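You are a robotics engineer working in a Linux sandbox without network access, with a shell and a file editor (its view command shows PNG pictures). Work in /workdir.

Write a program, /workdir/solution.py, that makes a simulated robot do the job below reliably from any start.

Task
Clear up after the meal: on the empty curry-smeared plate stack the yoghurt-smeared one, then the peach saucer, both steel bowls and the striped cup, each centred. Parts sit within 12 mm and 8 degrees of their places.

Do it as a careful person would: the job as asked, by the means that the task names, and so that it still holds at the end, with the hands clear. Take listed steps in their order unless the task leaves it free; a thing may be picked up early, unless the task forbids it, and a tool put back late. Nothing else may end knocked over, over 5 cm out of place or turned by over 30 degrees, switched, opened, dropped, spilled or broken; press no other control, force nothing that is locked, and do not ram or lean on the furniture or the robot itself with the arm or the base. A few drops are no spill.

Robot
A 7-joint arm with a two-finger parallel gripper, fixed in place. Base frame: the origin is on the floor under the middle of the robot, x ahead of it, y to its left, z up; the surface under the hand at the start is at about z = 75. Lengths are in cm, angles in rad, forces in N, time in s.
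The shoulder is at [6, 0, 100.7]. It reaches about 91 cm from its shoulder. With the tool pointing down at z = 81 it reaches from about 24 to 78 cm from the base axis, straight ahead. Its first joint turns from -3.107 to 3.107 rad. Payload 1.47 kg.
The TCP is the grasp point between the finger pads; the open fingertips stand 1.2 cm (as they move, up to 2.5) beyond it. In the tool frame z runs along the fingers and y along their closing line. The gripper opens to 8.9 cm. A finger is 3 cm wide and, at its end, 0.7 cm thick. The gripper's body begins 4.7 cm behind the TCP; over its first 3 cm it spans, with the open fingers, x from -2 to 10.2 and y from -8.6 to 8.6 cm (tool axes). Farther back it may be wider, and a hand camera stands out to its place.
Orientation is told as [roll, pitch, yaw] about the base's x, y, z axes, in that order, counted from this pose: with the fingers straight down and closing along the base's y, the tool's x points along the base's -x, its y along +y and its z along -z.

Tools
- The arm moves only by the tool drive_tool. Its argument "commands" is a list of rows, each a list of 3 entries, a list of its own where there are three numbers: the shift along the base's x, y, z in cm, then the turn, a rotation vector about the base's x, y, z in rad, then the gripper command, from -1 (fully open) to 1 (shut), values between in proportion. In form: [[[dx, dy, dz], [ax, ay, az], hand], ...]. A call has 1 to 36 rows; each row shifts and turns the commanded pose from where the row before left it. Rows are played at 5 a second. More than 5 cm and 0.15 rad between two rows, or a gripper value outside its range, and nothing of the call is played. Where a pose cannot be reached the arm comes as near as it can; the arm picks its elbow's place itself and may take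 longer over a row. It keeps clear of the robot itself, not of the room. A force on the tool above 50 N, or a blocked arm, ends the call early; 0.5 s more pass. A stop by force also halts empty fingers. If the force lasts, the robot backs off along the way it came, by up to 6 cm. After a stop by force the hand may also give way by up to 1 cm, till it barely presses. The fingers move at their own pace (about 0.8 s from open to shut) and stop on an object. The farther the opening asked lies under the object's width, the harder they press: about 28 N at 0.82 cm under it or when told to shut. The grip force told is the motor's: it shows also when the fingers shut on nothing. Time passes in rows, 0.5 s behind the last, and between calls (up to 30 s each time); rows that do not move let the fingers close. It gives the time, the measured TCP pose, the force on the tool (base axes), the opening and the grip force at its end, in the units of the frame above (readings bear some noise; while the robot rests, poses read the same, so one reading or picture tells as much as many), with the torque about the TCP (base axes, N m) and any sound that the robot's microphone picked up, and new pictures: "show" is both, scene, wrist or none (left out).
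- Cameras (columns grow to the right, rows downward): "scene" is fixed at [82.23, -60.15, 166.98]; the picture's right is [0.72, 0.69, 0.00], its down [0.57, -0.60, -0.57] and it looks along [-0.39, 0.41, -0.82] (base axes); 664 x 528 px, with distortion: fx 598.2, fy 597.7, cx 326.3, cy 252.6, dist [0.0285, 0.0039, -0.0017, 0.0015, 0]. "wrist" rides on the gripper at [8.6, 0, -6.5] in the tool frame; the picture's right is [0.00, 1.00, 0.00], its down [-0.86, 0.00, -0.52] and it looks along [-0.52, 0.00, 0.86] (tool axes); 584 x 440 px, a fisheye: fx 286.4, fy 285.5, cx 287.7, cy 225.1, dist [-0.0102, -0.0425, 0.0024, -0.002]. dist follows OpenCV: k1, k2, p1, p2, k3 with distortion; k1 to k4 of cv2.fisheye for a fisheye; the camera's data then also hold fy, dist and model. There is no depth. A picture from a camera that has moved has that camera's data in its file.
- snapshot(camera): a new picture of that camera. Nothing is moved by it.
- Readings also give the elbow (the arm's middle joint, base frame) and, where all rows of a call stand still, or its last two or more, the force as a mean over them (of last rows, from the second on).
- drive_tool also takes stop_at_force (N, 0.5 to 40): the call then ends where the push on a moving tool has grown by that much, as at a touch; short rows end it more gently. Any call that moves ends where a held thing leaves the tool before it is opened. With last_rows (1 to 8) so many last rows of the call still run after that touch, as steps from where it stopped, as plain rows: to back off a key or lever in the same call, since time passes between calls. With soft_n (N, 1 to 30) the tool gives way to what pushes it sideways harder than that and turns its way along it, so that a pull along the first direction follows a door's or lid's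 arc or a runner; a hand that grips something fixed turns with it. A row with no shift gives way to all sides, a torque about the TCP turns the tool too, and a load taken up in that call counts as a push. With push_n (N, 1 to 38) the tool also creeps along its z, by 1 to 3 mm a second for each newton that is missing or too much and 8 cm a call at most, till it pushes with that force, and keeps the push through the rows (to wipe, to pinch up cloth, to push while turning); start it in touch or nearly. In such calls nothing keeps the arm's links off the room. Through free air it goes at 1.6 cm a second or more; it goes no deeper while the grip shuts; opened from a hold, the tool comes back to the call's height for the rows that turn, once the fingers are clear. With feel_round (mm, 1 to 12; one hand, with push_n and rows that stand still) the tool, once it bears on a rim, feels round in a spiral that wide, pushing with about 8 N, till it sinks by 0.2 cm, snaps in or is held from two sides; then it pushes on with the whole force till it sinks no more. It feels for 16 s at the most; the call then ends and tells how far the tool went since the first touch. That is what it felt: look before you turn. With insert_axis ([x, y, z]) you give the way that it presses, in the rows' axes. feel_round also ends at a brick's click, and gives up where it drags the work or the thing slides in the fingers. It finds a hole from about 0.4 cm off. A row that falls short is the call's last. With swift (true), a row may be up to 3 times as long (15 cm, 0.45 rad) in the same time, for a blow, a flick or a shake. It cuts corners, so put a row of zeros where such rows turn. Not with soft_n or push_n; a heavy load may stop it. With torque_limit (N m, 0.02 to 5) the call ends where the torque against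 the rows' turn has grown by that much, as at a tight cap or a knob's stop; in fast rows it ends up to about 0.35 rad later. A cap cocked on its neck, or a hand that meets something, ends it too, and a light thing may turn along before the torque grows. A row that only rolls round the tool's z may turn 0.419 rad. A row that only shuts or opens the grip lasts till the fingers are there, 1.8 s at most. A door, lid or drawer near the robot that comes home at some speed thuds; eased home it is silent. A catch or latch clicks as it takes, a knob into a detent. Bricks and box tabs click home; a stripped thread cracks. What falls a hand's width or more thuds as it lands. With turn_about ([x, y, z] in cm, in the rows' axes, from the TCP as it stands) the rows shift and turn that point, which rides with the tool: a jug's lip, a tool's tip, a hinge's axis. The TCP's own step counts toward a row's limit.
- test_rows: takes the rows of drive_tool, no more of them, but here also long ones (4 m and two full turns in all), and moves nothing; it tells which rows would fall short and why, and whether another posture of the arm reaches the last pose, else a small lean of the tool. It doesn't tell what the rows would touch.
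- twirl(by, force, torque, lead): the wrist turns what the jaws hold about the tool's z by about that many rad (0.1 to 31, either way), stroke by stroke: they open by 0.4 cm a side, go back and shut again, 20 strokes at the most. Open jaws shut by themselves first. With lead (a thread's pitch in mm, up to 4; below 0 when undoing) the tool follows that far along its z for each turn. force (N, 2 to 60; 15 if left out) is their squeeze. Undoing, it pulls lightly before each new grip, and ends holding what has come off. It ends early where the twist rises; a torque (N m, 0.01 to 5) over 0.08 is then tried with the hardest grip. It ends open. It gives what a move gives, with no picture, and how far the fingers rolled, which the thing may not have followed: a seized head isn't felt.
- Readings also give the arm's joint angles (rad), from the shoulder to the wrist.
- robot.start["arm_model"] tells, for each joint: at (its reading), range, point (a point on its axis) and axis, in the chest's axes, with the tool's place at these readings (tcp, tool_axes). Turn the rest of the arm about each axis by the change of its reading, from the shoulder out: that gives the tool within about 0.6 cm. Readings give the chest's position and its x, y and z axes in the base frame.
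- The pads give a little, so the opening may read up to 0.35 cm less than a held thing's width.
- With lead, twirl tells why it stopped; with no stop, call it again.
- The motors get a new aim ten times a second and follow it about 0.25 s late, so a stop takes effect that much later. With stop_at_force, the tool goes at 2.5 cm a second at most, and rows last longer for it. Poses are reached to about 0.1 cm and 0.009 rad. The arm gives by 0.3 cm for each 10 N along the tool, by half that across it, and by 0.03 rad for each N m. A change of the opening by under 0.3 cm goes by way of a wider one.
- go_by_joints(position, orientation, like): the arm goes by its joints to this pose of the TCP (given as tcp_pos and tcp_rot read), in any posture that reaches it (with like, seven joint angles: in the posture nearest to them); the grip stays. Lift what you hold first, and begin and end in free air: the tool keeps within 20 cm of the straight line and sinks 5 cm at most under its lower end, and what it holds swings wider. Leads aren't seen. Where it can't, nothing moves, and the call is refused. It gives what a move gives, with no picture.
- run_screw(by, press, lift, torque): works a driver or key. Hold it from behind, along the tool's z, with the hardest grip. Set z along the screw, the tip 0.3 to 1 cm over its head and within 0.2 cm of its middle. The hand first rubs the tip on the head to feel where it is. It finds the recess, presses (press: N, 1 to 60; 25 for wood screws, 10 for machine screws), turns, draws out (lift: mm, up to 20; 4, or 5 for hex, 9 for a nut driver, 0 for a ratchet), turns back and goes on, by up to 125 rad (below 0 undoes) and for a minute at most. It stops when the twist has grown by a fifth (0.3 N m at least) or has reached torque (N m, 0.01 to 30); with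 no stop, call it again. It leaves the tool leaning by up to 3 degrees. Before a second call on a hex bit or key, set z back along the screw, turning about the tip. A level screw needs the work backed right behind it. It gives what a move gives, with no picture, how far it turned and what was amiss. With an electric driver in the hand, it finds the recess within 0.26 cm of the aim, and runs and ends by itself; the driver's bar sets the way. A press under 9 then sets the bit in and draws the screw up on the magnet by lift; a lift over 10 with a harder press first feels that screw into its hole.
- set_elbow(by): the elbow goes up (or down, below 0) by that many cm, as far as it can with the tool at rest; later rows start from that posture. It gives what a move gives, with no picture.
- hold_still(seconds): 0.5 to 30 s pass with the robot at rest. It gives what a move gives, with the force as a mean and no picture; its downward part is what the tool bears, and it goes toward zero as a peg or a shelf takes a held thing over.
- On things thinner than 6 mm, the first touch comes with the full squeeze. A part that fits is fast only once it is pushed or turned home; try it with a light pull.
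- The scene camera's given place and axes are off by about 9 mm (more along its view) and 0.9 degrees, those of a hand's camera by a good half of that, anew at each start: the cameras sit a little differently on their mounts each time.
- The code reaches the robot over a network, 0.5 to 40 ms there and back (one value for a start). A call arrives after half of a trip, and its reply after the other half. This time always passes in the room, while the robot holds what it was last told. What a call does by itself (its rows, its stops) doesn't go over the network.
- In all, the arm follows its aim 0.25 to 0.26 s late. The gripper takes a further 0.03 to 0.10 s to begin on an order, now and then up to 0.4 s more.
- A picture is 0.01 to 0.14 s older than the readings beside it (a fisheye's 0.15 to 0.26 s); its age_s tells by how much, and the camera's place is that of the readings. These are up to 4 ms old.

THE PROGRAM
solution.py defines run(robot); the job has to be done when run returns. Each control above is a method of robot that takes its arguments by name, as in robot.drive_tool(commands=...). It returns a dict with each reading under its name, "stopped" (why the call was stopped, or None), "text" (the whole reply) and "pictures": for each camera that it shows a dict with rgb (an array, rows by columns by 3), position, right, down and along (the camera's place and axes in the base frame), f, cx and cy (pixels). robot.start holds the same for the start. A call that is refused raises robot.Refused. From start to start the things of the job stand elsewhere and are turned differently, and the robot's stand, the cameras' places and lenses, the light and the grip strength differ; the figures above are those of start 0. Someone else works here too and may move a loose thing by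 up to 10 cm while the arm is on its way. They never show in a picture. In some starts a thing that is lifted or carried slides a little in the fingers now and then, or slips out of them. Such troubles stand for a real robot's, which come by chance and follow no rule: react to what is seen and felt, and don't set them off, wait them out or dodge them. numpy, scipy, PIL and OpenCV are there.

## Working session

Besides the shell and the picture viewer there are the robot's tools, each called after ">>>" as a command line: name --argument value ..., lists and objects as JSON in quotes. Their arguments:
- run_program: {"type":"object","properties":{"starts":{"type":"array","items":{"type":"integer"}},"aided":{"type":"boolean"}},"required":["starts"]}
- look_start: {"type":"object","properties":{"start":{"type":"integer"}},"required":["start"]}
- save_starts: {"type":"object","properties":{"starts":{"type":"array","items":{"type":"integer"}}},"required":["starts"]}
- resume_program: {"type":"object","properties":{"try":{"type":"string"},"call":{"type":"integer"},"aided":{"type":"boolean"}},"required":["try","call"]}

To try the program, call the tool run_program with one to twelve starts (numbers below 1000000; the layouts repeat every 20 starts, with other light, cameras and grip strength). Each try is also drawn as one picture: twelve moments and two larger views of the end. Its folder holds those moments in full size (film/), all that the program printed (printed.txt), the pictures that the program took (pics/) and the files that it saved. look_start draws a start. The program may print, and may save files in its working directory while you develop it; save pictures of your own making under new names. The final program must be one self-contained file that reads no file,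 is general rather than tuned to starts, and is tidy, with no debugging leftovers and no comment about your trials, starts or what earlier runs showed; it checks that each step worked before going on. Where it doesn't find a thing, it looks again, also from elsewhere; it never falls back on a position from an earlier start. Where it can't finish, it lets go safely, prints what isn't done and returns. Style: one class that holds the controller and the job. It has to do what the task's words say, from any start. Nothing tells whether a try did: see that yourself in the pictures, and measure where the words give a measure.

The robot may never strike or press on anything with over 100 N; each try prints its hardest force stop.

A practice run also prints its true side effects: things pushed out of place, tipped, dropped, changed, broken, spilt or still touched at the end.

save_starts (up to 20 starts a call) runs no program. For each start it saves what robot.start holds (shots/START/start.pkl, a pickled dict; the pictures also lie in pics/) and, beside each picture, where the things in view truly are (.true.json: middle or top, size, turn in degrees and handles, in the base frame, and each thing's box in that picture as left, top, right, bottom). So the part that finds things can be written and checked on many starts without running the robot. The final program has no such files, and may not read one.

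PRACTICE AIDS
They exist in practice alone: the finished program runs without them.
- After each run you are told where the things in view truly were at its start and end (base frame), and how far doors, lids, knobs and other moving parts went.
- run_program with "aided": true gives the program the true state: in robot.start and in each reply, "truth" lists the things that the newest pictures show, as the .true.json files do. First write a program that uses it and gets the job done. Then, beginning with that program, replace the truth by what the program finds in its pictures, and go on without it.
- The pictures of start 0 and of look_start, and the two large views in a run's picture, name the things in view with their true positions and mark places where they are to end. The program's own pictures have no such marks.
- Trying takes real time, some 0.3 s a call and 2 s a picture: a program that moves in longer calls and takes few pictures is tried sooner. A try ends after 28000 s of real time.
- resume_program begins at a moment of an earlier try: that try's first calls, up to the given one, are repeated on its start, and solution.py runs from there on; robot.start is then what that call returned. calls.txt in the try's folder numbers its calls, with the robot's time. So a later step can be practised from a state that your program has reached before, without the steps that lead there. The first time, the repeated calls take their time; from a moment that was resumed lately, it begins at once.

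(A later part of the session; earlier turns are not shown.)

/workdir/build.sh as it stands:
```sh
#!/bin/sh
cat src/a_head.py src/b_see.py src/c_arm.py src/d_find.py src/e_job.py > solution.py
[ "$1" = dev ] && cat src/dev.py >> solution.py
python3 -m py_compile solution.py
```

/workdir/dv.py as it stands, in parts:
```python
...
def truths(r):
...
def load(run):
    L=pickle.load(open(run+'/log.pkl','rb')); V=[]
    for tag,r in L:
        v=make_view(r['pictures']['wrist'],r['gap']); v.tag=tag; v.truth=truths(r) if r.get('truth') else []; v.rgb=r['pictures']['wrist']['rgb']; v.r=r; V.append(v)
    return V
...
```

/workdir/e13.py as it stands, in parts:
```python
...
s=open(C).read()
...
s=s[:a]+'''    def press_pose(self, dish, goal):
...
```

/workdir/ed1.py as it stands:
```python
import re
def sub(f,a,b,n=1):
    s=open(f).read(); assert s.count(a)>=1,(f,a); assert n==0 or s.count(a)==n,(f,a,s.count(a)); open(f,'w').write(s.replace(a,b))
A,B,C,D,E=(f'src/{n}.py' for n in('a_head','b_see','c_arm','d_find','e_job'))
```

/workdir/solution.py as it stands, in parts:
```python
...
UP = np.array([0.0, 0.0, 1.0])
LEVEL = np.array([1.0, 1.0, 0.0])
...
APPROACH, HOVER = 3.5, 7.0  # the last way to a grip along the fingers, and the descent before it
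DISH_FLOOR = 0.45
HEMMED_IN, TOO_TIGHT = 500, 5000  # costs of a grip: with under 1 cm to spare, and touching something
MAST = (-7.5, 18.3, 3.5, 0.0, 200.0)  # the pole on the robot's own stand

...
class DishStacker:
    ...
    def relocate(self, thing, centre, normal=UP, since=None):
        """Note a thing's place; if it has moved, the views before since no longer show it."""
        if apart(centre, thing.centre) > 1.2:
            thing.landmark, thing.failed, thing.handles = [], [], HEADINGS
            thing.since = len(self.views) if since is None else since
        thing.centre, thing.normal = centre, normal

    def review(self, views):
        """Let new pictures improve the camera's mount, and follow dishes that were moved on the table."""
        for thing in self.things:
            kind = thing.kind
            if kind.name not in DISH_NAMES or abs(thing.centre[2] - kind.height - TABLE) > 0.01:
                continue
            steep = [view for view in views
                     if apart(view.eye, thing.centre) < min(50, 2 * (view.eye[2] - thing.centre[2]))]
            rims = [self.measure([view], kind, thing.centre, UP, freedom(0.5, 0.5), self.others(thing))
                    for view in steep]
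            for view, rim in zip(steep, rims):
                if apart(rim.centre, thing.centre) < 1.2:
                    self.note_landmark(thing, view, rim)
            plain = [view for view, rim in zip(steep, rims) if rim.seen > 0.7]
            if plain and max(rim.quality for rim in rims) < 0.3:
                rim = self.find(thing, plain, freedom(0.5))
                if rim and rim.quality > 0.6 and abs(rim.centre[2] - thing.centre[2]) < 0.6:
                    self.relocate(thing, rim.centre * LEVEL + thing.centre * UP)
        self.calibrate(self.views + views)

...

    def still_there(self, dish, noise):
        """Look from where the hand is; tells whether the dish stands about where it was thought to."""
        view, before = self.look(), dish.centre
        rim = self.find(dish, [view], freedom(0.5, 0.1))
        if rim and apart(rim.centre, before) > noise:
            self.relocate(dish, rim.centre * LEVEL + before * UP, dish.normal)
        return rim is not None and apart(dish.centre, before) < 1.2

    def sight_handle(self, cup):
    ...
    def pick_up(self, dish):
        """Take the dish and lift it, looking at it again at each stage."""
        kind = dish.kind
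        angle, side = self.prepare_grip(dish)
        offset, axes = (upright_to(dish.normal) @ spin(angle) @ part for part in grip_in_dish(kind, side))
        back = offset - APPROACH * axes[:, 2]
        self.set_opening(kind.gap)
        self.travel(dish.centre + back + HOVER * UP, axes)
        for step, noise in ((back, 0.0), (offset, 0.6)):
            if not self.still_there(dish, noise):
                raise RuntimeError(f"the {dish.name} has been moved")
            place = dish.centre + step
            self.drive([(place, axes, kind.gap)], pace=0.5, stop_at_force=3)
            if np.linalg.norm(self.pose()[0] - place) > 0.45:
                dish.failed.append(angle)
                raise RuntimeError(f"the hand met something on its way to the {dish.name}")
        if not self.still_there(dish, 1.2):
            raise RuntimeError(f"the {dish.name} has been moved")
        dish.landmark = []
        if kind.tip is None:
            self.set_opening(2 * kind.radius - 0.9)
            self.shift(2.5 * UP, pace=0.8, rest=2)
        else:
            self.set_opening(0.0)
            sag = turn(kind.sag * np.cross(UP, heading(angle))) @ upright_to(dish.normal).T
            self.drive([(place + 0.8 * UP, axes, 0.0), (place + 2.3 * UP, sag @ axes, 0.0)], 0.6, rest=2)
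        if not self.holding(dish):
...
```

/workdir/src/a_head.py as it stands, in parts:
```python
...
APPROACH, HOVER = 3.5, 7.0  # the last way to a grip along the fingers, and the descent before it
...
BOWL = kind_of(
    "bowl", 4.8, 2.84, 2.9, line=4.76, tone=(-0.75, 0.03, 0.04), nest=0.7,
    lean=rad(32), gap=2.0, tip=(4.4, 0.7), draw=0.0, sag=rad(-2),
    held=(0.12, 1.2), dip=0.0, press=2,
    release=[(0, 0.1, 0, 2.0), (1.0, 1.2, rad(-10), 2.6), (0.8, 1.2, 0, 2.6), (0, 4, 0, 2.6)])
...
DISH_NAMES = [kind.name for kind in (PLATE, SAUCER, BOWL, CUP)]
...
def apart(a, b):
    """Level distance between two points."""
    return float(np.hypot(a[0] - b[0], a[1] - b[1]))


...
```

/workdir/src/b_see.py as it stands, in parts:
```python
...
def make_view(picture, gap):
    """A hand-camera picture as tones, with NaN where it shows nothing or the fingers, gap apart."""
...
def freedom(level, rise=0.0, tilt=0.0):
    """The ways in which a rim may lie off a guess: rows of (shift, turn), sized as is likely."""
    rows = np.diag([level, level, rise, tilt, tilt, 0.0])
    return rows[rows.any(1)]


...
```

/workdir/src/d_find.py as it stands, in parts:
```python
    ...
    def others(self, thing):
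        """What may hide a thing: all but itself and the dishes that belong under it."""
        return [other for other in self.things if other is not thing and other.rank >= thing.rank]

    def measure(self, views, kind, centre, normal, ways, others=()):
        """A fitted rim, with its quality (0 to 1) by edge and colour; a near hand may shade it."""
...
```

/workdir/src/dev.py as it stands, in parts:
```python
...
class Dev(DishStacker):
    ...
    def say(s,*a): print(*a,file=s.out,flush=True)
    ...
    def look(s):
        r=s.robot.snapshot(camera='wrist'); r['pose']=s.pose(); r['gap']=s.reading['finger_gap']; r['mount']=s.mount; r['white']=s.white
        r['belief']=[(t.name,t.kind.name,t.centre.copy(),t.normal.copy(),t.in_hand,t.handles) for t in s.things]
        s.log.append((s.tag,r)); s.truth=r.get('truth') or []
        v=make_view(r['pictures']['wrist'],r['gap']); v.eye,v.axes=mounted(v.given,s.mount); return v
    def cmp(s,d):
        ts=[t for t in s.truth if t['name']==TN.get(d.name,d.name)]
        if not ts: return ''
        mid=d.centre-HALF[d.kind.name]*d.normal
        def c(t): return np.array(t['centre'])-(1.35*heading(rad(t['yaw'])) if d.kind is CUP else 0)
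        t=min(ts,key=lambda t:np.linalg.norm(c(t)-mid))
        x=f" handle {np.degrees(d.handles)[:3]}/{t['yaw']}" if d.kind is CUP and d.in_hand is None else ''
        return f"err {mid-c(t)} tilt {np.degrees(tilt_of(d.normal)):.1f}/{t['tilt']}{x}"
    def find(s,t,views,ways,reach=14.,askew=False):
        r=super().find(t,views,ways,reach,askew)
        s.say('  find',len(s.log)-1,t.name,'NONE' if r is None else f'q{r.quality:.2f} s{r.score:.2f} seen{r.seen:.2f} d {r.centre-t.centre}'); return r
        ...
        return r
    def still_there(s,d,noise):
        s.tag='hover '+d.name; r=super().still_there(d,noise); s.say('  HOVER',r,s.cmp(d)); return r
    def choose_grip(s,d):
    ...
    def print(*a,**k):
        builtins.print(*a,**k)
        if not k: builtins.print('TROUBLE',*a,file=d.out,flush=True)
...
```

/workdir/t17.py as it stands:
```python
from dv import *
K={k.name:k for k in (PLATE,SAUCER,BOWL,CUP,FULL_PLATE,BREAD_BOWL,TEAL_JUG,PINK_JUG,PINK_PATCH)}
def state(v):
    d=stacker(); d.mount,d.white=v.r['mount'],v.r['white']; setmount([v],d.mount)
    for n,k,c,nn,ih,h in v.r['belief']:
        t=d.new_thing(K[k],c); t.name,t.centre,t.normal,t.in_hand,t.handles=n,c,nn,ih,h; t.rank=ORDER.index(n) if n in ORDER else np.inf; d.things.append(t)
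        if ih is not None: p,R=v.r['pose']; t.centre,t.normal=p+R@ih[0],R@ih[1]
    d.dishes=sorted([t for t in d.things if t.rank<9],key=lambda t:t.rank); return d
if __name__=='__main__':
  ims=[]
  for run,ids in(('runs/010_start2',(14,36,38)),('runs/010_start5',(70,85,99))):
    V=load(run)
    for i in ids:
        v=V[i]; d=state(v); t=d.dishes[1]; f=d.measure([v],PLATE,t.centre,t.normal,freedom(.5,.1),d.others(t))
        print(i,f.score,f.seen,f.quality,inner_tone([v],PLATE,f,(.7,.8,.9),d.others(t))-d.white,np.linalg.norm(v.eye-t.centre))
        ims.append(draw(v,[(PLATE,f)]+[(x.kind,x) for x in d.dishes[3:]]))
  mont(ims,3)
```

```bash
cd /workdir && cat > w3.py <<'E'
from t17 import *
import collections
Q=collections.defaultdict(list)
for run in sorted(glob.glob('runs/02[016]_start*')):
    L=pickle.load(open(run+'/log.pkl','rb')); n=0; prev=None
    for i,(tag,r) in enumerate(L):
        if not tag.startswith('hover'): n=0; continue
        n+=1
        v=make_view(r['pictures']['wrist'],r['gap']); v.r=r; v.truth=truths(r)
        d=state(v); t=[x for x in d.dishes if x.name==tag[6:]][0]
        f=d.measure([v],t.kind,t.centre,t.normal,freedom(.5,.1),d.others(t))
        ts=[x for x in v.truth if x.kind is t.kind]
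        if not ts: continue
        x=min(ts,key=lambda x:apart(x.centre,t.centre))
        if apart(x.centre,t.centre)>1.5: continue
        Q[t.kind.name,n].append((f.quality,apart(f.centre,x.centre)))
        if f.quality<.5: print(run,i,tag,n,f'q{f.quality:.2f} s{f.score:.2f} seen{f.seen:.2f}')
    T=truths(L[-1][1]); 
    allT={}
    for tag,r in L[-4:]:
        for x in truths(r): allT[x.name,round(x.centre[2]) if x.kind is BOWL else 0]=x
    b=[x for (n,_),x in allT.items() if n=='curry plate']
    if b: print(run,[f'{x.name[:3]} {apart(x.centre,b[0].centre):.2f}/{x.tilt}' for x in sorted(T,key=lambda x:x.centre[2]) if x.kind.name in DISH_NAMES])
for k in sorted(Q):
    a=np.array(Q[k]); print(k,len(a),'q',np.percentile(a[:,0],[0,10,50]),'err',np.percentile(a[:,1],[50,90,100]))
E
time python3 w3.py
```

```text
runs/020_start104 ['cur 0.00/0', 'pea 0.30/1', 'yog 0.14/1', 'ste 0.57/1', 'ste 0.57/1', 'str 0.24/1']
runs/020_start105 ['cur 0.00/0', 'pea 0.41/1', 'yog 0.00/1', 'ste 0.00/1', 'ste 0.00/1', 'str 0.49/1']
runs/020_start106 ['cur 0.00/0', 'pea 0.22/1', 'yog 0.10/1', 'ste 0.28/1', 'ste 0.28/1', 'str 0.41/1']
runs/020_start107 ['cur 0.00/0', 'pea 0.32/2', 'yog 0.14/2', 'ste 0.22/2', 'ste 0.22/2', 'str 0.35/2']
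runs/020_start108 ['cur 0.00/0', 'pea 0.22/1', 'yog 0.10/1', 'ste 0.73/1', 'ste 0.73/1', 'str 0.69/1']
runs/020_start109 67 hover striped cup 3 q0.48 s0.48 seen0.85
runs/020_start109 ['cur 0.00/0', 'pea 0.45/1', 'yog 0.00/1', 'ste 0.41/1', 'ste 0.41/1', 'str 0.28/1']
runs/021_start110 ['cur 0.00/0', 'pea 0.28/1', 'yog 0.10/1', 'ste 0.32/1', 'ste 0.32/1', 'str 0.23/1']
runs/021_start111 ['cur 0.00/0', 'pea 0.54/1', 'yog 0.10/1', 'ste 0.32/1', 'ste 0.32/1', 'str 0.18/1']
runs/021_start112 ['cur 0.00/0', 'pea 0.36/0', 'yog 0.00/0', 'ste 0.41/0', 'ste 0.41/0', 'str 0.39/0']
runs/021_start113 ['cur 0.00/0', 'pea 0.41/0', 'yog 0.00/0', 'ste 0.20/0', 'ste 0.20/0', 'str 0.33/0']
runs/021_start114 ['cur 0.00/0', 'pea 0.50/1', 'yog 0.14/1', 'ste 0.45/1', 'ste 0.45/1', 'str 0.81/1']
runs/021_start115 ['cur 0.00/0', 'pea 0.45/1', 'yog 0.10/1', 'ste 0.36/1', 'ste 0.36/1', 'str 0.48/1']
runs/026_start203 ['cur 0.00/0', 'pea 0.45/0', 'yog 0.10/1', 'ste 0.14/0', 'ste 0.14/0', 'str 0.92/0']
runs/026_start214 ['cur 0.00/0', 'pea 0.32/1', 'yog 0.14/1', 'ste 0.30/1', 'ste 0.30/1', 'str 0.76/1']
runs/026_start222 ['cur 0.00/0', 'pea 0.32/2', 'yog 0.22/2', 'ste 0.28/2', 'ste 0.28/2', 'str 0.37/2']
runs/026_start251 ['cur 0.00/0', 'pea 0.40/1', 'yog 0.10/1', 'ste 0.42/1', 'ste 0.36/1', 'str 0.20/1']
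runs/026_start252 ['cur 0.00/0', 'pea 0.32/0', 'yog 0.00/0', 'ste 0.30/0', 'ste 0.30/0', 'str 0.97/0']
runs/026_start269 ['cur 0.00/0', 'pea 0.41/1', 'yog 0.10/1', 'ste 0.14/1', 'ste 0.14/1', 'str 0.10/1']
('bowl', 1) 37 q [0.6  0.79 0.88] err [0.15 0.26 0.47]
('bowl', 2) 36 q [0.66 0.75 0.84] err [0.15 0.23 0.38]
('bowl', 3) 36 q [0.63 0.78 0.86] err [0.15 0.22 0.43]
('bowl', 4) 1 q [0.76 0.76 0.76] err [0.1 0.1 0.1]
('bowl', 5) 1 q [0.84 0.84 0.84] err [0.13 0.13 0.13]
('bowl', 6) 1 q [0.75 0.75 0.75] err [0.06 0.06 0.06]
('cup', 1) 29 q [0.71 0.86 0.93] err [0.17 0.41 0.5 ]
('cup', 2) 29 q [0.64 0.7  0.8 ] err [0.18 0.44 0.85]
('cup', 3) 29 q [0.48 0.57 0.79] err [0.26 0.51 0.77]
('plate', 1) 20 q [0.86 0.9  0.92] err [0.24 0.46 0.6 ]
('plate', 2) 20 q [0.92 0.92 0.95] err [0.25 0.4  0.42]
('plate', 3) 20 q [0.77 0.89 0.93] err [0.27 0.4  0.56]
('saucer', 1) 21 q [0.82 0.85 0.88] err [0.19 0.26 0.35]
('saucer', 2) 19 q [0.75 0.77 0.86] err [0.18 0.3  0.38]
('saucer', 3) 19 q [0.64 0.74 0.81] err [0.17 0.31 0.34]
('saucer', 4) 4 q [0.85 0.86 0.89] err [0.17 0.21 0.22]
('saucer', 5) 4 q [0.77 0.8  0.86] err [0.17 0.22 0.24]
('saucer', 6) 4 q [0.73 0.74 0.82] err [0.17 0.21 0.22]
real	0m12.262s
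user	0m11.772s
sys	0m0.623s
```

```bash
cd /workdir && for r in runs/026_start203 runs/026_start214 runs/021_start114 runs/020_start108; do echo == $r; grep -E "mount|INSPECT|HAND|LETGO|HOVER" $r/log.txt | grep -A30 -m1 "INSPECT striped" | cut -c1-200; grep mount $r/log.txt; done
```

```text
== runs/026_start203
INSPECT striped cup [28.26 -1.29 81.9 ] [34.47  0.  ] err [ 0.1  -0.22 -0.01] tilt 0.0/0 handle [282. 288.]/-80.0 | base err [ 0.05 -0.13  0.13] tilt 2.5/1
  HOVER True err [ 0.2  -0.41 -0.01] tilt 0.0/0 handle [282.]/-80.0
  HOVER True err [ 0.2  -0.41 -0.01] tilt 0.0/0 handle [282.]/-80.0
  HOVER True err [ 0.2  -0.41 -0.01] tilt 0.0/0 handle [282.]/-80.0
  HAND 64 [-0. -0. -0.] 0.2 err [ 0.21 -0.53 -0.14] tilt 0.2/0
  HAND 65 [-0.    0.02 -0.01] 0.6 err [ 0.25  0.4  -0.17] tilt 0.9/0
  HAND 66 [-0.01  0.   -0.  ] 1.2 err [-0.11  0.58 -0.16] tilt 1.5/0
  HAND 67 [-0.01  0.   -0.  ] 1.2 err [-0.15  0.54 -0.15] tilt 0.2/1
  LETGO [ 0.1   0.1  -0.13]
INSPECT striped cup [30.06 32.61 84.73] [0.66 1.68] err [-0.02  0.06  0.12] tilt 1.7/0 handle [86.39]/84.0 | base err [ 0.12 -0.03  0.13] tilt 2.5/1
mount [ 0.25  0.32 -0.06  0.01 -0.01 -0.  ]
== runs/026_start214
INSPECT striped cup [28.29 -1.3  81.9 ] [34.78  0.  ] err [ 0.13 -0.23 -0.01] tilt 0.0/0 handle [282.]/-80.0 | base err [0.26 0.08 0.14] tilt 1.3/1
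  HOVER True err [ 0.26 -0.31 -0.01] tilt 0.0/0 handle [282.]/-80.0
  HOVER True err [ 0.26 -0.31 -0.01] tilt 0.0/0 handle [282.]/-80.0
  HOVER True err [ 0.26 -0.31 -0.01] tilt 0.0/0 handle [282.]/-80.0
  HAND 64 [-0.    0.   -0.01] 0.3 err [ 0.29 -0.47 -0.17] tilt 0.3/0
  HAND 65 [-0.01  0.   -0.01] 1.7 err [ 0.32  0.48 -0.12] tilt 1.3/0
  HAND 66 [-0.01 -0.   -0.01] 1.8 err [-0.15  0.57 -0.09] tilt 0.6/2
  HAND 67 [-0.01 -0.01 -0.02] 1.3 err [-0.08  0.56 -0.06] tilt 0.8/2
  LETGO [-0.03 -0.01 -0.29]
INSPECT striped cup [29.82 32.78 84.61] [0.67 1.85] err [0.14 0.14 0.  ] tilt 1.8/1 handle [86.84]/84.0 | base err [0.16 0.05 0.14] tilt 1.3/1
mount [-0.11 -0.21  0.41 -0.   -0.    0.  ]
== runs/021_start114
INSPECT striped cup [28.13 -1.22 81.9 ] [34.35  0.  ] err [-0.03 -0.15 -0.01] tilt 0.0/0 handle [282. 288.]/-80.0 | base err [ 0.   -0.09  0.07] tilt 1.6/1
  HOVER True err [-0.04 -0.41 -0.01] tilt 0.0/0 handle [279.]/-80.0
  HOVER True err [-0.04 -0.41 -0.01] tilt 0.0/0 handle [279.]/-80.0
  HOVER True err [-0.04 -0.41 -0.01] tilt 0.0/0 handle [279.]/-80.0
  HAND 74 [-0. -0. -0.] 0.5 err [ 0.12 -0.44  0.  ] tilt 0.5/0
  HAND 75 [-0.  0. -0.] 1.5 err [ 0.19  0.45 -0.1 ] tilt 2.0/1
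  HAND 76 [-0.01  0.   -0.01] 1.7 err [ 0.06  0.49 -0.07] tilt 0.8/1
  LETGO [-0.05 -0.04 -0.07]
INSPECT striped cup [29.56 32.45 84.63] [0.72 0.86] err [-0.04  0.01  0.02] tilt 0.9/1 handle [54.1]/55.0 | base err [-0.14  0.04  0.07] tilt 1.6/1
mount [ 0.54  0.2  -0.85  0.   -0.   -0.01]
== runs/020_start108
INSPECT striped cup [28.07 -1.31 81.9 ] [34.63  0.  ] err [-0.1  -0.24 -0.01] tilt 0.0/0 handle [282.]/-80.0 | base err [-0.33 -0.05 -0.06] tilt 0.7/1
  HOVER True err [-0.05 -0.31 -0.01] tilt 0.0/0 handle [282.]/-80.0
  HOVER True err [-0.05 -0.31 -0.01] tilt 0.0/0 handle [282.]/-80.0
  HOVER True err [-0.05 -0.31 -0.01] tilt 0.0/0 handle [282.]/-80.0
  HAND 60 [ 0.01  0.   -0.01] 0.9 err [ 0.06 -0.13 -0.13] tilt 1.0/0
  HAND 61 [0. 0. 0.] 1.7 err [ 0.05  0.11 -0.04] tilt 1.8/0
  HAND 62 [ 0. -0. -0.] 0.8 err [ 0.03  0.15 -0.11] tilt 2.5/1
  HAND 63 [ 0. -0. -0.] 0.6 err [ 0.07  0.2  -0.06] tilt 0.2/1
  LETGO [ 0.04 -0.03 -0.41]
INSPECT striped cup [28.88 32.94 84.59] [0.88 2.33] err [-0.13  0.03 -0.02] tilt 2.3/1 handle [86.81]/80.0 | base err [-0.19 -0.01 -0.06] tilt 0.7/1
  HOVER True err [-0.13  0.08 -0.02] tilt 2.3/1 handle [86.81]/80.0
  HOVER True err [-0.13  0.08 -0.02] tilt 2.3/1 handle [86.81]/80.0
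  HOVER True err [-0.13  0.08 -0.02] tilt 2.3/1 handle [86.81]/80.0
  HAND 69 [ 0.   -0.01 -0.  ] 1.6 err [ 0.01 -0.01  0.04] tilt 2.4/1
  HAND 70 [ 0.   -0.01 -0.01] 2.1 err [0.08 0.02 0.03] tilt 0.4/1
  LETGO [-0.07  0.07 -0.33]
INSPECT striped cup [28.86 33.12 84.78] [0.71 1.16] err [-0.26  0.05  0.17] tilt 1.2/1 handle [86.85]/84.0 | base err [-0.24 -0.03 -0.06] tilt 0.7/1
mount [-0.33  0.11 -0.19  0.   -0.    0.01]
```

```bash
cd /workdir && cat > w4.py <<'E'
import re,glob,numpy as np,collections
np.set_printoptions(precision=2,suppress=True)
S=collections.defaultdict(list)
for run in sorted(glob.glob('runs/02[016]_start*')+glob.glob('runs/01[45]_start*')):
    try: L=open(run+'/log.txt').read().split('\n')
    except: continue
    ins=None
    for l in L:
        m=re.match(r'INSPECT (.*?) \[(.*?)\] \[(.*?)\] err \[(.*?)\]',l)
        if m: ins=(m[1].split()[-1],np.array(m[4].split(),float),float(m[3].split()[0]),re.search(r'/(-?[\d.]+) \|',l)); continue
        m=re.match(r'\s+HOVER True err \[(.*?)\]',l)
        if m and ins:
            e=np.array(m[1].split(),float); a=ins[1]
            if ins[0]=='cup':
                y=np.radians(float(ins[3][1])); h=np.array([np.cos(y),np.sin(y),0]); e=e-.1*h; a=a-.1*h
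            if ins[2]>10 and np.hypot(*a[:2])<1: S[ins[0]].append((np.hypot(*a[:2]),np.hypot(*e[:2]),np.hypot(*(a+e)[:2]/2)))
            ins=None
for k,a in S.items(): a=np.array(a); print(k,len(a),'rms',np.sqrt((a**2).mean(0)),'max',a.max(0))
E
python3 w4.py
```

```text
plate 31 rms [0.19 0.28 0.2 ] max [0.42 0.6  0.46]
saucer 31 rms [0.18 0.17 0.16] max [0.36 0.27 0.26]
bowl 56 rms [0.17 0.17 0.16] max [0.39 0.47 0.32]
cup 33 rms [0.17 0.22 0.17] max [0.32 0.37 0.29]
```

```bash
cd /workdir && cp -r src bak/src_026b && cat > e16.py <<'E'
from ed1 import *
sub(E,'''    def still_there(self, dish, noise):
        """Look from where the hand is; tells whether the dish stands about where it was thought to."""
        view, before = self.look(), dish.centre
        rim = self.find(dish, [view], freedom(0.5, 0.1))
        if rim and apart(rim.centre, before) > noise:
            self.relocate(dish, rim.centre * LEVEL + before * UP, dish.normal)
        return rim is not None and apart(dish.centre, before) < 1.2
''','''    def glance(self, dish, trust=0.0):
        """Look from where the hand is; gives how far the dish has moved, NaN if it isn't to be seen.

        A difference that may be the picture's error is followed only by the share trust.
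        """
        rim = self.find(dish, [self.look()], freedom(0.5, 0.1))
        if rim is None:
            return np.nan
        shift, far = (rim.centre - dish.centre) * LEVEL, apart(rim.centre, dish.centre)
        self.relocate(dish, dish.centre + (trust if far < 0.6 else 1) * shift, dish.normal)
        return far
''')
sub(E,'''        for step, noise in ((back, 0.0), (offset, 0.6)):
            if not self.still_there(dish, noise):''','''        for step, trust in ((back, 0.6), (offset, 0.0)):
            if not self.glance(dish, trust) < MOVED:''')
sub(E,'''        if not self.still_there(dish, 1.2):
            raise RuntimeError(f"the {dish.name} has been moved")
        dish.landmark''','''        if self.glance(dish) > MOVED:  # this close, the hand may hide it
            raise RuntimeError(f"the {dish.name} has been moved")
        dish.landmark''')
sub(E,'not self.still_there(dish, 1.2):','not self.glance(dish) < MOVED:')
sub(A,'DISH_FLOOR = 0.45\n','DISH_FLOOR = 0.45\nMOVED = 1.2  # a thing that is seen farther than this from its last place has been moved\n')
sub(D,'if apart(centre, thing.centre) > 1.2:','if apart(centre, thing.centre) > MOVED:')
sub(D,'if apart(rim.centre, thing.centre) < 1.2:','if apart(rim.centre, thing.centre) < MOVED:')
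sub('src/dev.py','''    def still_there(s,d,noise):
        s.tag='hover '+d.name; r=super().still_there(d,noise); s.say('  HOVER',r,s.cmp(d)); return r''','''    def glance(s,d,trust=0.):
        s.tag='hover '+d.name; r=super().glance(d,trust); s.say('  HOVER',round(r,2),s.cmp(d)); return r''')
E
python3 e16.py && sh build.sh && awk 'length>110' solution.py; grep -n still_there solution.py; sh build.sh dev
```

```text
(no output)
```

>>> run_program --starts '[252,235,253,259,216,217]' --aided true

```text
start 252: the program ran to its end; ended at 344 s after 197 calls; force stops 0; side effects: none; picture: runs/027_start252/film.png
truly, at the start (base frame, cm): curry plate middle [55.1, -0.9, 76.4], turned -95.0 degrees; yoghurt plate middle [41.8, -14.2, 76.4], turned -60.0 degrees; peach saucer middle [76.4, -4.2, 76.1], turned -140.0 degrees; steel bowl middle [9.8, -44.0, 76.5], turned -143.0 degrees; steel bowl middle [48.2, -53.6, 76.5], turned -26.0 degrees; striped cup middle [28.1, -24.5, 78.4], turned -127.0 degrees; jug lid middle [55.2, -36.8, 99.7], turned -43.0 degrees; paper scrap middle [26.7, -33.4, 75.1], its own corners [[29.3, -31.2, 75.0], [23.8, -31.7, 75.0], [24.2, -35.7, 75.0], [29.6, -35.2, 75.0]], 100% lying open; water jug middle [53.6, -35.3, 86.9], turned -43.0 degrees; newspaper sheet middle [27.7, -43.4, 75.1], its own corners [[36.8, -34.1, 75.1], [20.4, -32.8, 75.2], [18.7, -52.7, 75.0], [35.1, -54.1, 75.3]], 100% lying open; jug lid middle [62.2, -20.1, 97.0], turned -17.0 degrees; water jug middle [59.8, -19.4, 85.9], turned -17.0 degrees; plastic wrapper middle [16.7, -52.0, 75.2], its own corners [[19.4, -44.9, 75.5], [9.7, -55.0, 75.2], [14.0, -59.1, 75.0], [23.7, -49.1, 75.2]], 100% lying open; bread cloth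 middle [25.0, -61.1, 76.1], its own corners [[31.1, -57.5, 75.2], [24.0, -52.0, 75.6], [21.5, -68.3, 70.5], [33.6, -60.3, 75.8]], 31% lying open
truly, at the end (base frame, cm): curry plate middle [55.1, -0.9, 76.4], turned -95.0 degrees; yoghurt plate middle [55.0, -0.9, 76.9], turned -74.0 degrees; peach saucer middle [55.1, -0.7, 77.1], turned -139.0 degrees; steel bowl middle [55.0, -1.3, 78.8], turned -81.0 degrees; steel bowl middle [55.0, -1.3, 78.1], turned 160.0 degrees; striped cup middle [55.4, -2.4, 81.1], turned -82.0 degrees; jug lid middle [62.2, -20.1, 97.0], turned -17.0 degrees; water jug middle [59.8, -19.4, 85.9], turned -17.0 degrees; holder cap middle [61.5, 11.4, 76.4], turned -94.0 degrees; toothpick holder middle [64.9, 11.4, 76.4], turned -91.0 degrees; jug lid middle [55.2, -36.8, 99.7], turned -43.0 degrees; pizza box inner wall middle [78.2, 11.0, 75.1], turned to -0.0 degrees (shut 90.0, open 0.0); water jug middle [53.6, -35.3, 86.9], turned -43.0 degrees; pizza box wall top middle [80.3, 13.1, 75.1], turned to -0.0 degrees (shut 90.0, open 0.0); chicken scrap middle [84.7, -18.5, 76.5], turned -162.0 degrees; pizza box front wall middle [82.4, 15.2, 75.1], turned to -0.0 degrees (shut 90.0, open 0.0)
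truly, parts that move: pizza box inner wall turns from 90 (shut) to 0 (open) degrees: -0 at the start, -0 to -0 on the way, -0 at the end; pizza box left front ear turns from 90 (shut) to 0 (open) degrees: -0 at the start, -0 to -0 on the way, -0 at the end; pizza box wall top turns from 90 (shut) to 0 (open) degrees: -0 at the start, -0 to -0 on the way, -0 at the end; pizza box front wall turns from 90 (shut) to 0 (open) degrees: -0 at the start, -0 to -0 on the way, -0 at the end; pizza box right front ear turns from 90 (shut) to 0 (open) degrees: -0 at the start, -0 to -0 on the way, -0 at the end; pizza box left side turns from 90 (shut) to 0 (open) degrees: 0 at the start, 0 to 0 on the way, 0 at the end
All dishes are stacked on the curry plate.

start 235: the program ran to its end; ended at 341 s after 197 calls; force stops 0; side effects: none; picture: runs/027_start235/film.png
truly, at the start (base frame, cm): curry plate middle [48.0, -0.9, 76.4], turned -95.0 degrees; yoghurt plate middle [34.8, -14.2, 76.4], turned -60.0 degrees; peach saucer middle [67.8, -2.5, 76.1], turned -129.0 degrees; steel bowl middle [3.0, -44.1, 76.5], turned -132.0 degrees; steel bowl middle [37.2, -47.5, 76.5], turned -132.0 degrees; striped cup middle [22.2, -25.1, 78.4], turned -132.0 degrees; holder cap middle [54.5, 11.4, 76.4], turned -94.0 degrees; toothpick holder middle [57.8, 11.4, 76.4], turned -91.0 degrees; jug lid middle [55.2, -20.1, 97.0], turned -17.0 degrees; water jug middle [52.7, -19.4, 85.9], turned -17.0 degrees; pizza box left front ear middle [67.0, 23.6, 75.1], turned to -0.0 degrees (shut 90.0, open 0.0); pizza box inner wall middle [71.1, 11.0, 75.1], turned to -0.0 degrees (shut 90.0, open 0.0); pizza box wall top middle [73.2, 13.1, 75.1],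 turned to -0.0 degrees (shut 90.0, open 0.0); pizza box front wall middle [75.3, 15.2, 75.1], turned to -0.0 degrees (shut 90.0, open 0.0)
truly, at the end (base frame, cm): curry plate middle [48.0, -0.9, 76.4], turned -95.0 degrees; yoghurt plate middle [48.0, -1.1, 77.1], turned -59.0 degrees; peach saucer middle [47.8, -0.6, 77.3], turned -127.0 degrees; steel bowl middle [47.6, -0.9, 78.8], turned -87.0 degrees; steel bowl middle [47.6, -0.9, 78.2], turned 93.0 degrees; striped cup middle [47.8, -2.3, 81.2], turned -85.0 degrees; jug lid middle [55.2, -20.1, 97.0], turned -17.0 degrees; water jug middle [52.7, -19.4, 85.9], turned -17.0 degrees; holder cap middle [54.5, 11.4, 76.4], turned -94.0 degrees; toothpick holder middle [57.8, 11.4, 76.4], turned -91.0 degrees; pizza box inner wall middle [71.1, 11.0, 75.1], turned to -0.0 degrees (shut 90.0, open 0.0); pizza box wall top middle [73.2, 13.1, 75.1], turned to -0.0 degrees (shut 90.0, open 0.0); jug lid middle [48.2, -36.8, 99.7], turned -43.0 degrees; pizza box left front ear middle [67.0, 23.6, 75.1], turned to -0.0 degrees (shut 90.0, open 0.0); pizza box front wall middle [75.3, 15.2, 75.1], turned to -0.0 degrees (shut 90.0, open 0.0); water jug middle [46.5, -35.3, 86.9], turned -43.0 degrees
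truly, parts that move: pizza box left front ear turns from 90 (shut) to 0 (open) degrees: -0 at the start, -0 to -0 on the way, -0 at the end; pizza box inner wall turns from 90 (shut) to 0 (open) degrees: -0 at the start, -0 to -0 on the way, -0 at the end; pizza box wall top turns from 90 (shut) to 0 (open) degrees: -0 at the start, -0 to -0 on the way, -0 at the end; pizza box front wall turns from 90 (shut) to 0 (open) degrees: -0 at the start, -0 to -0 on the way, -0 at the end; pizza box right front ear turns from 90 (shut) to 0 (open) degrees: -0 at the start, -0 to -0 on the way, -0 at the end; pizza box left side turns from 90 (shut) to 0 (open) degrees: 0 at the start, 0 to 0 on the way, 0 at the end; pizza box right side turns from 90 (shut) to 0 (open) degrees: 0 at the start, 0 to 0 on the way, 0 at the end
All dishes are stacked on the curry plate.

start 253: the program ran to its end; ended at 382 s after 217 calls; force stops 0; side effects: none; picture: runs/027_start253/film.png
truly, at the start (base frame, cm): curry plate middle [58.6, -4.4, 76.4], turned -95.0 degrees; yoghurt plate middle [45.4, -17.7, 76.4], turned -60.0 degrees; peach saucer middle [76.7, -7.2, 76.1], turned -135.0 degrees; steel bowl middle [14.4, -48.0, 76.5], turned -131.0 degrees; steel bowl middle [47.8, -54.7, 76.5], turned 43.0 degrees; striped cup middle [32.5, -28.9, 78.4], turned -125.0 degrees; paper scrap middle [30.3, -37.0, 75.1], its own corners [[32.9, -34.7, 75.0], [27.4, -35.2, 75.0], [27.7, -39.2, 75.0], [33.2, -38.7, 75.0]], 100% lying open; newspaper sheet middle [31.3, -46.9, 75.1], its own corners [[40.3, -37.7, 75.1], [23.9, -36.3, 75.2], [22.2, -56.2, 75.0], [38.6, -57.6, 75.3]], 100% lying open; jug lid middle [58.8, -40.4, 99.7], turned -43.0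 degrees; water jug middle [57.1, -38.8, 86.9], turned -43.0 degrees; plastic wrapper middle [20.2, -55.5, 75.2], its own corners [[22.9, -48.5, 75.5], [13.3, -58.5, 75.2], [17.5, -62.6, 75.0], [27.2, -52.6, 75.2]], 100% lying open; jug lid middle [65.8, -23.7, 97.0], turned -17.0 degrees; water jug middle [63.4, -22.9, 85.9], turned -17.0 degrees; bread cloth middle [28.5, -64.7, 76.1], its own corners [[34.6, -61.0, 75.2], [27.6, -55.5, 75.6], [25.0, -71.8, 70.5], [37.2, -63.8, 75.8]], 31% lying open
truly, at the end (base frame, cm): curry plate middle [58.6, -4.6, 76.4], turned -95.0 degrees; yoghurt plate middle [58.6, -4.6, 76.9], turned -72.0 degrees; peach saucer middle [58.6, -4.1, 77.1], turned -136.0 degrees; steel bowl middle [58.6, -3.9, 78.6], turned -94.0 degrees; steel bowl middle [58.6, -3.9, 78.0], turned -94.0 degrees; striped cup middle [58.6, -5.4, 80.9], turned -79.0 degrees; jug lid middle [65.8, -23.7, 97.0], turned -17.0 degrees; water jug middle [63.4, -22.9, 85.9], turned -17.0 degrees; holder cap middle [65.1, 7.9, 76.4], turned -94.0 degrees; toothpick holder middle [68.4, 7.8, 76.4], turned -91.0 degrees; jug lid middle [58.8, -40.4, 99.7], turned -43.0 degrees; pizza box inner wall middle [81.7, 7.5, 75.1], turned to -0.0 degrees (shut 90.0, open 0.0); water jug middle [57.1, -38.8, 86.9], turned -43.0 degrees; pizza box wall top middle [83.8, 9.6, 75.1], turned to -0.0 degrees (shut 90.0, open 0.0); chicken scrap middle [88.3, -22.0, 76.5], turned -162.0 degrees; pizza box front wall middle [85.9, 11.7, 75.1], turned to -0.0 degrees (shut 90.0, open 0.0)
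truly, parts that move: pizza box inner wall turns from 90 (shut) to 0 (open) degrees: -0 at the start, -0 to -0 on the way, -0 at the end; pizza box left front ear turns from 90 (shut) to 0 (open) degrees: -0 at the start, -0 to -0 on the way, -0 at the end; pizza box wall top turns from 90 (shut) to 0 (open) degrees: -0 at the start, -0 to -0 on the way, -0 at the end; pizza box front wall turns from 90 (shut) to 0 (open) degrees: -0 at the start, -0 to -0 on the way, -0 at the end; pizza box right front ear turns from 90 (shut) to 0 (open) degrees: -0 at the start, -0 to -0 on the way, -0 at the end
All dishes are stacked on the curry plate.

start 259: the program ran to its end; ended at 443 s after 253 calls; force stops 0; side effects: none; picture: runs/027_start259/film.png
truly, at the start (base frame, cm): curry plate middle [51.5, -4.4, 76.4], turned -95.0 degrees; yoghurt plate middle [38.3, -17.7, 76.4], turned -60.0 degrees; peach saucer middle [70.4, -6.6, 76.1], turned -131.0 degrees; steel bowl middle [6.9, -47.9, 76.5], turned -136.0 degrees; steel bowl middle [45.1, -58.8, 76.5], turned -128.0 degrees; striped cup middle [25.5, -28.9, 78.4], turned -125.0 degrees; jug lid middle [58.7, -23.7, 97.0], turned -17.0 degrees; water jug middle [56.3, -22.9, 85.9], turned -17.0 degrees; holder cap middle [58.0, 7.9, 76.4], turned -94.0 degrees; toothpick holder middle [61.4, 7.8, 76.4], turned -91.0 degrees; jug lid middle [51.7, -40.4, 99.7], turned -43.0 degrees; water jug middle [50.1, -38.8, 86.9], turned -43.0 degrees; pizza box inner wall middle [74.7, 7.5, 75.1], turned to -0.0 degrees (shut 90.0, open 0.0); pizza box wall top middle [76.7, 9.6, 75.1], turned to -0.0 degrees (shut 90.0, open 0.0); pizza box left front ear middle [70.5, 20.1, 75.1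], turned to -0.0 degrees (shut 90.0, open 0.0)
truly, at the end (base frame, cm): curry plate middle [51.5, -4.5, 76.4], turned -95.0 degrees; yoghurt plate middle [51.5, -4.6, 76.9], turned -73.0 degrees; peach saucer middle [51.5, -4.1, 77.1], turned -126.0 degrees; steel bowl middle [51.5, -4.6, 78.6], turned -95.0 degrees; steel bowl middle [51.5, -4.6, 78.0], turned 85.0 degrees; striped cup middle [51.5, -5.7, 80.9], turned -94.0 degrees; jug lid middle [58.7, -23.7, 97.0], turned -17.0 degrees; water jug middle [56.3, -22.9, 85.9], turned -17.0 degrees; holder cap middle [58.0, 7.9, 76.4], turned -94.0 degrees; toothpick holder middle [61.4, 7.8, 76.4], turned -91.0 degrees; jug lid middle [51.7, -40.4, 99.7], turned -43.0 degrees; water jug middle [50.1, -38.8, 86.9], turned -43.0 degrees; pizza box inner wall middle [74.7, 7.5, 75.1], turned to -0.0 degrees (shut 90.0, open 0.0); pizza box wall top middle [76.7, 9.6, 75.1], turned to -0.0 degrees (shut 90.0, open 0.0); chicken scrap middle [81.2, -22.0, 76.5], turned -162.0 degrees; pizza box left front ear middle [70.5, 20.1, 75.1], turned to -0.0 degrees (shut 90.0, open 0.0)
truly, parts that move: pizza box inner wall turns from 90 (shut) to 0 (open) degrees: -0 at the start, -0 to -0 on the way, -0 at the end; pizza box wall top turns from 90 (shut) to 0 (open) degrees: -0 at the start, -0 to -0 on the way, -0 at the end; pizza box left front ear turns from 90 (shut) to 0 (open) degrees: -0 at the start, -0 to -0 on the way, -0 at the end; pizza box front wall turns from 90 (shut) to 0 (open) degrees: -0 at the start, -0 to -0 on the way, -0 at the end; pizza box right front ear turns from 90 (shut) to 0 (open) degrees: -0 at the start, -0 to -0 on the way, -0 at the end; pizza box left side turns from 90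 (shut) to 0 (open) degrees: 0 at the start, 0 to 0 on the way, 0 at the end
peach saucer: the peach saucer has been moved
peach saucer: the stack isn't to be seen
All dishes are stacked on the curry plate.

start 216: the program ran to its end; ended at 414 s after 249 calls; force stops 0; side effects: none; picture: runs/027_start216/film.png
truly, at the start (base frame, cm): curry plate middle [43.3, -29.6, 76.4], turned -140.0 degrees; yoghurt plate middle [24.5, -29.6, 76.4], turned -105.0 degrees; peach saucer middle [55.6, -44.4, 76.1], turned 179.0 degrees; steel bowl middle [-17.6, -28.1, 76.5], turned 174.0 degrees; steel bowl middle [0.2, -56.7, 76.5], turned 179.0 degrees; striped cup middle [7.6, -28.4, 78.4], turned -170.0 degrees; jug lid middle [34.7, -48.3, 97.0], turned -62.0 degrees; jug lid middle [18.0, -55.1, 99.7], turned -88.0 degrees; water jug middle [33.6, -46.0, 85.9], turned -62.0 degrees; water jug middle [17.9, -52.9, 86.9], turned -88.0 degrees; paper scrap middle [0.2, -32.5, 75.1], its own corners [[3.6, -32.8, 75.0], [-0.6, -29.2, 75.0], [-3.1, -32.3, 75.0], [1.1, -35.8, 75.0]], 100% lying open; newspaper sheet middle [-6.1, -40.3, 75.1], its own corners [[6.8, -40.1, 75.1], [-3.8, -27.6, 75.2], [-19.1, -40.5, 75.0], [-8.4, -53.0, 75.3]], 100% lying open; holder cap middle [56.6, -25.5, 76.4], turned -139.0 degrees; toothpick holder middle [58.9, -27.9, 76.4], turned -136.0 degrees
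truly, at the end (base frame, cm): curry plate middle [43.2, -29.8, 76.4], turned -140.0 degrees; yoghurt plate middle [43.2, -29.9, 77.1], turned -106.0 degrees; peach saucer middle [43.6, -29.5, 77.3], turned -168.0 degrees; steel bowl middle [43.3, -30.2, 78.8], turned -156.0 degrees; steel bowl middle [43.3, -30.2, 78.2], turned 46.0 degrees; striped cup middle [44.0, -29.1, 81.1], turned 44.0 degrees; jug lid middle [34.7, -48.3, 97.0], turned -62.0 degrees; water jug middle [33.6, -46.0, 85.9], turned -62.0 degrees; holder cap middle [56.6, -25.5, 76.4], turned -139.0 degrees; toothpick holder middle [58.9, -27.9, 76.4], turned -136.0 degrees; jug lid middle [18.0, -55.1, 99.7], turned -88.0 degrees; water jug middle [17.9, -52.9, 86.9], turned -88.0 degrees; pizza box inner wall middle [68.1, -37.5, 75.1], turned to -0.0 degrees (shut 90.0, open 0.0); pizza box wall top middle [71.0, -37.5, 75.1], turned to -0.0 degrees (shut 90.0, open 0.0); chicken scrap middle [51.8, -63.0, 76.5], turned 153.0 degrees; pizza box left front ear middle [74.1, -25.7, 75.1], turned to -0.0 degrees (shut 90.0, open 0.0)
truly, parts that move: pizza box inner wall turns from 90 (shut) to 0 (open) degrees: -0 at the start, -0 to -0 on the way, -0 at the end; pizza box left front ear turns from 90 (shut) to 0 (open) degrees: -0 at the start, -0 to -0 on the way, -0 at the end; pizza box wall top turns from 90 (shut) to 0 (open) degrees: -0 at the start, -0 to -0 on the way, -0 at the end; pizza box front wall turns from 90 (shut) to 0 (open) degrees: -0 at the start, -0 to -0 on the way, -0 at the end; pizza box right front ear turns from 90 (shut) to 0 (open) degrees: -0 at the start, -0 to -0 on the way, -0 at the end; pizza box left side turns from 90 (shut) to 0 (open) degrees: 0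 at the start, 0 to 0 on the way, 0 at the end
peach saucer: stopped in row 14: the held thing left the tool; the commanded pose is now the measured one
All dishes are stacked on the curry plate.

start 217: the program ran to its end; ended at 397 s after 226 calls; force stops 0; side effects: none; picture: runs/027_start217/film.png
truly, at the start (base frame, cm): curry plate middle [51.5, 2.6, 76.4], turned -95.0 degrees; yoghurt plate middle [38.3, -10.6, 76.4], turned -60.0 degrees; peach saucer middle [72.6, -1.1, 76.1], turned -143.0 degrees; steel bowl middle [7.1, -41.9, 76.5], turned -138.0 degrees; steel bowl middle [44.1, -49.4, 76.5], turned -151.0 degrees; striped cup middle [25.5, -21.8, 78.4], turned -125.0 degrees; jug lid middle [51.7, -33.3, 99.7], turned -43.0 degrees; jug lid middle [58.7, -16.6, 97.0], turned -17.0 degrees; water jug middle [50.1, -31.8, 86.9], turned -43.0 degrees; water jug middle [56.3, -15.8, 85.9], turned -17.0 degrees; paper scrap middle [23.2, -29.9, 75.1], its own corners [[25.8, -27.7, 75.0], [20.3, -28.1, 75.0], [20.6, -32.1, 75.0], [26.1, -31.7, 75.0]], 100% lying open; newspaper sheet middle [24.2, -39.9, 75.1], its own corners [[33.2, -30.6, 75.1], [16.8, -29.2, 75.2], [15.2, -49.1, 75.0], [31.6, -50.5, 75.3]], 100% lying open
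truly, at the end (base frame, cm): curry plate middle [51.6, 2.4, 76.4], turned -95.0 degrees; yoghurt plate middle [51.7, 2.4, 77.1], turned -61.0 degrees; peach saucer middle [51.4, 2.8, 77.3], turned -142.0 degrees; steel bowl middle [52.0, 2.1, 78.8], turned -75.0 degrees; steel bowl middle [52.0, 2.1, 78.2], turned 60.0 degrees; striped cup middle [51.9, 3.5, 81.1], turned 85.0 degrees; jug lid middle [58.7, -16.6, 97.0], turned -17.0 degrees; water jug middle [56.3, -15.8, 85.9], turned -17.0 degrees; holder cap middle [58.0, 14.9, 76.4], turned -94.0 degrees; toothpick holder middle [61.4, 14.9, 76.4], turned -91.0 degrees; jug lid middle [51.7, -33.3, 99.7], turned -43.0 degrees; water jug middle [50.1, -31.8, 86.9], turned -43.0 degrees; pizza box inner wall middle [74.6, 14.6, 75.1], turned to -0.0 degrees (shut 90.0, open 0.0); pizza box wall top middle [76.7, 16.6, 75.1], turned to -0.0 degrees (shut 90.0, open 0.0); chicken scrap middle [81.2, -15.0, 76.5], turned -162.0 degrees; pizza box front wall middle [78.8, 18.8, 75.1], turned to -0.0 degrees (shut 90.0, open 0.0)
truly, parts that move: pizza box left front ear turns from 90 (shut) to 0 (open) degrees: -0 at the start, -0 to -0 on the way, -0 at the end; pizza box inner wall turns from 90 (shut) to 0 (open) degrees: -0 at the start, -0 to -0 on the way, -0 at the end; pizza box wall top turns from 90 (shut) to 0 (open) degrees: -0 at the start, -0 to -0 on the way, -0 at the end; pizza box front wall turns from 90 (shut) to 0 (open) degrees: -0 at the start, -0 to -0 on the way, -0 at the end; pizza box right front ear turns from 90 (shut) to 0 (open) degrees: -0 at the start, -0 to -0 on the way, -0 at the end
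peach saucer: the peach saucer has been moved
All dishes are stacked on the curry plate.
```

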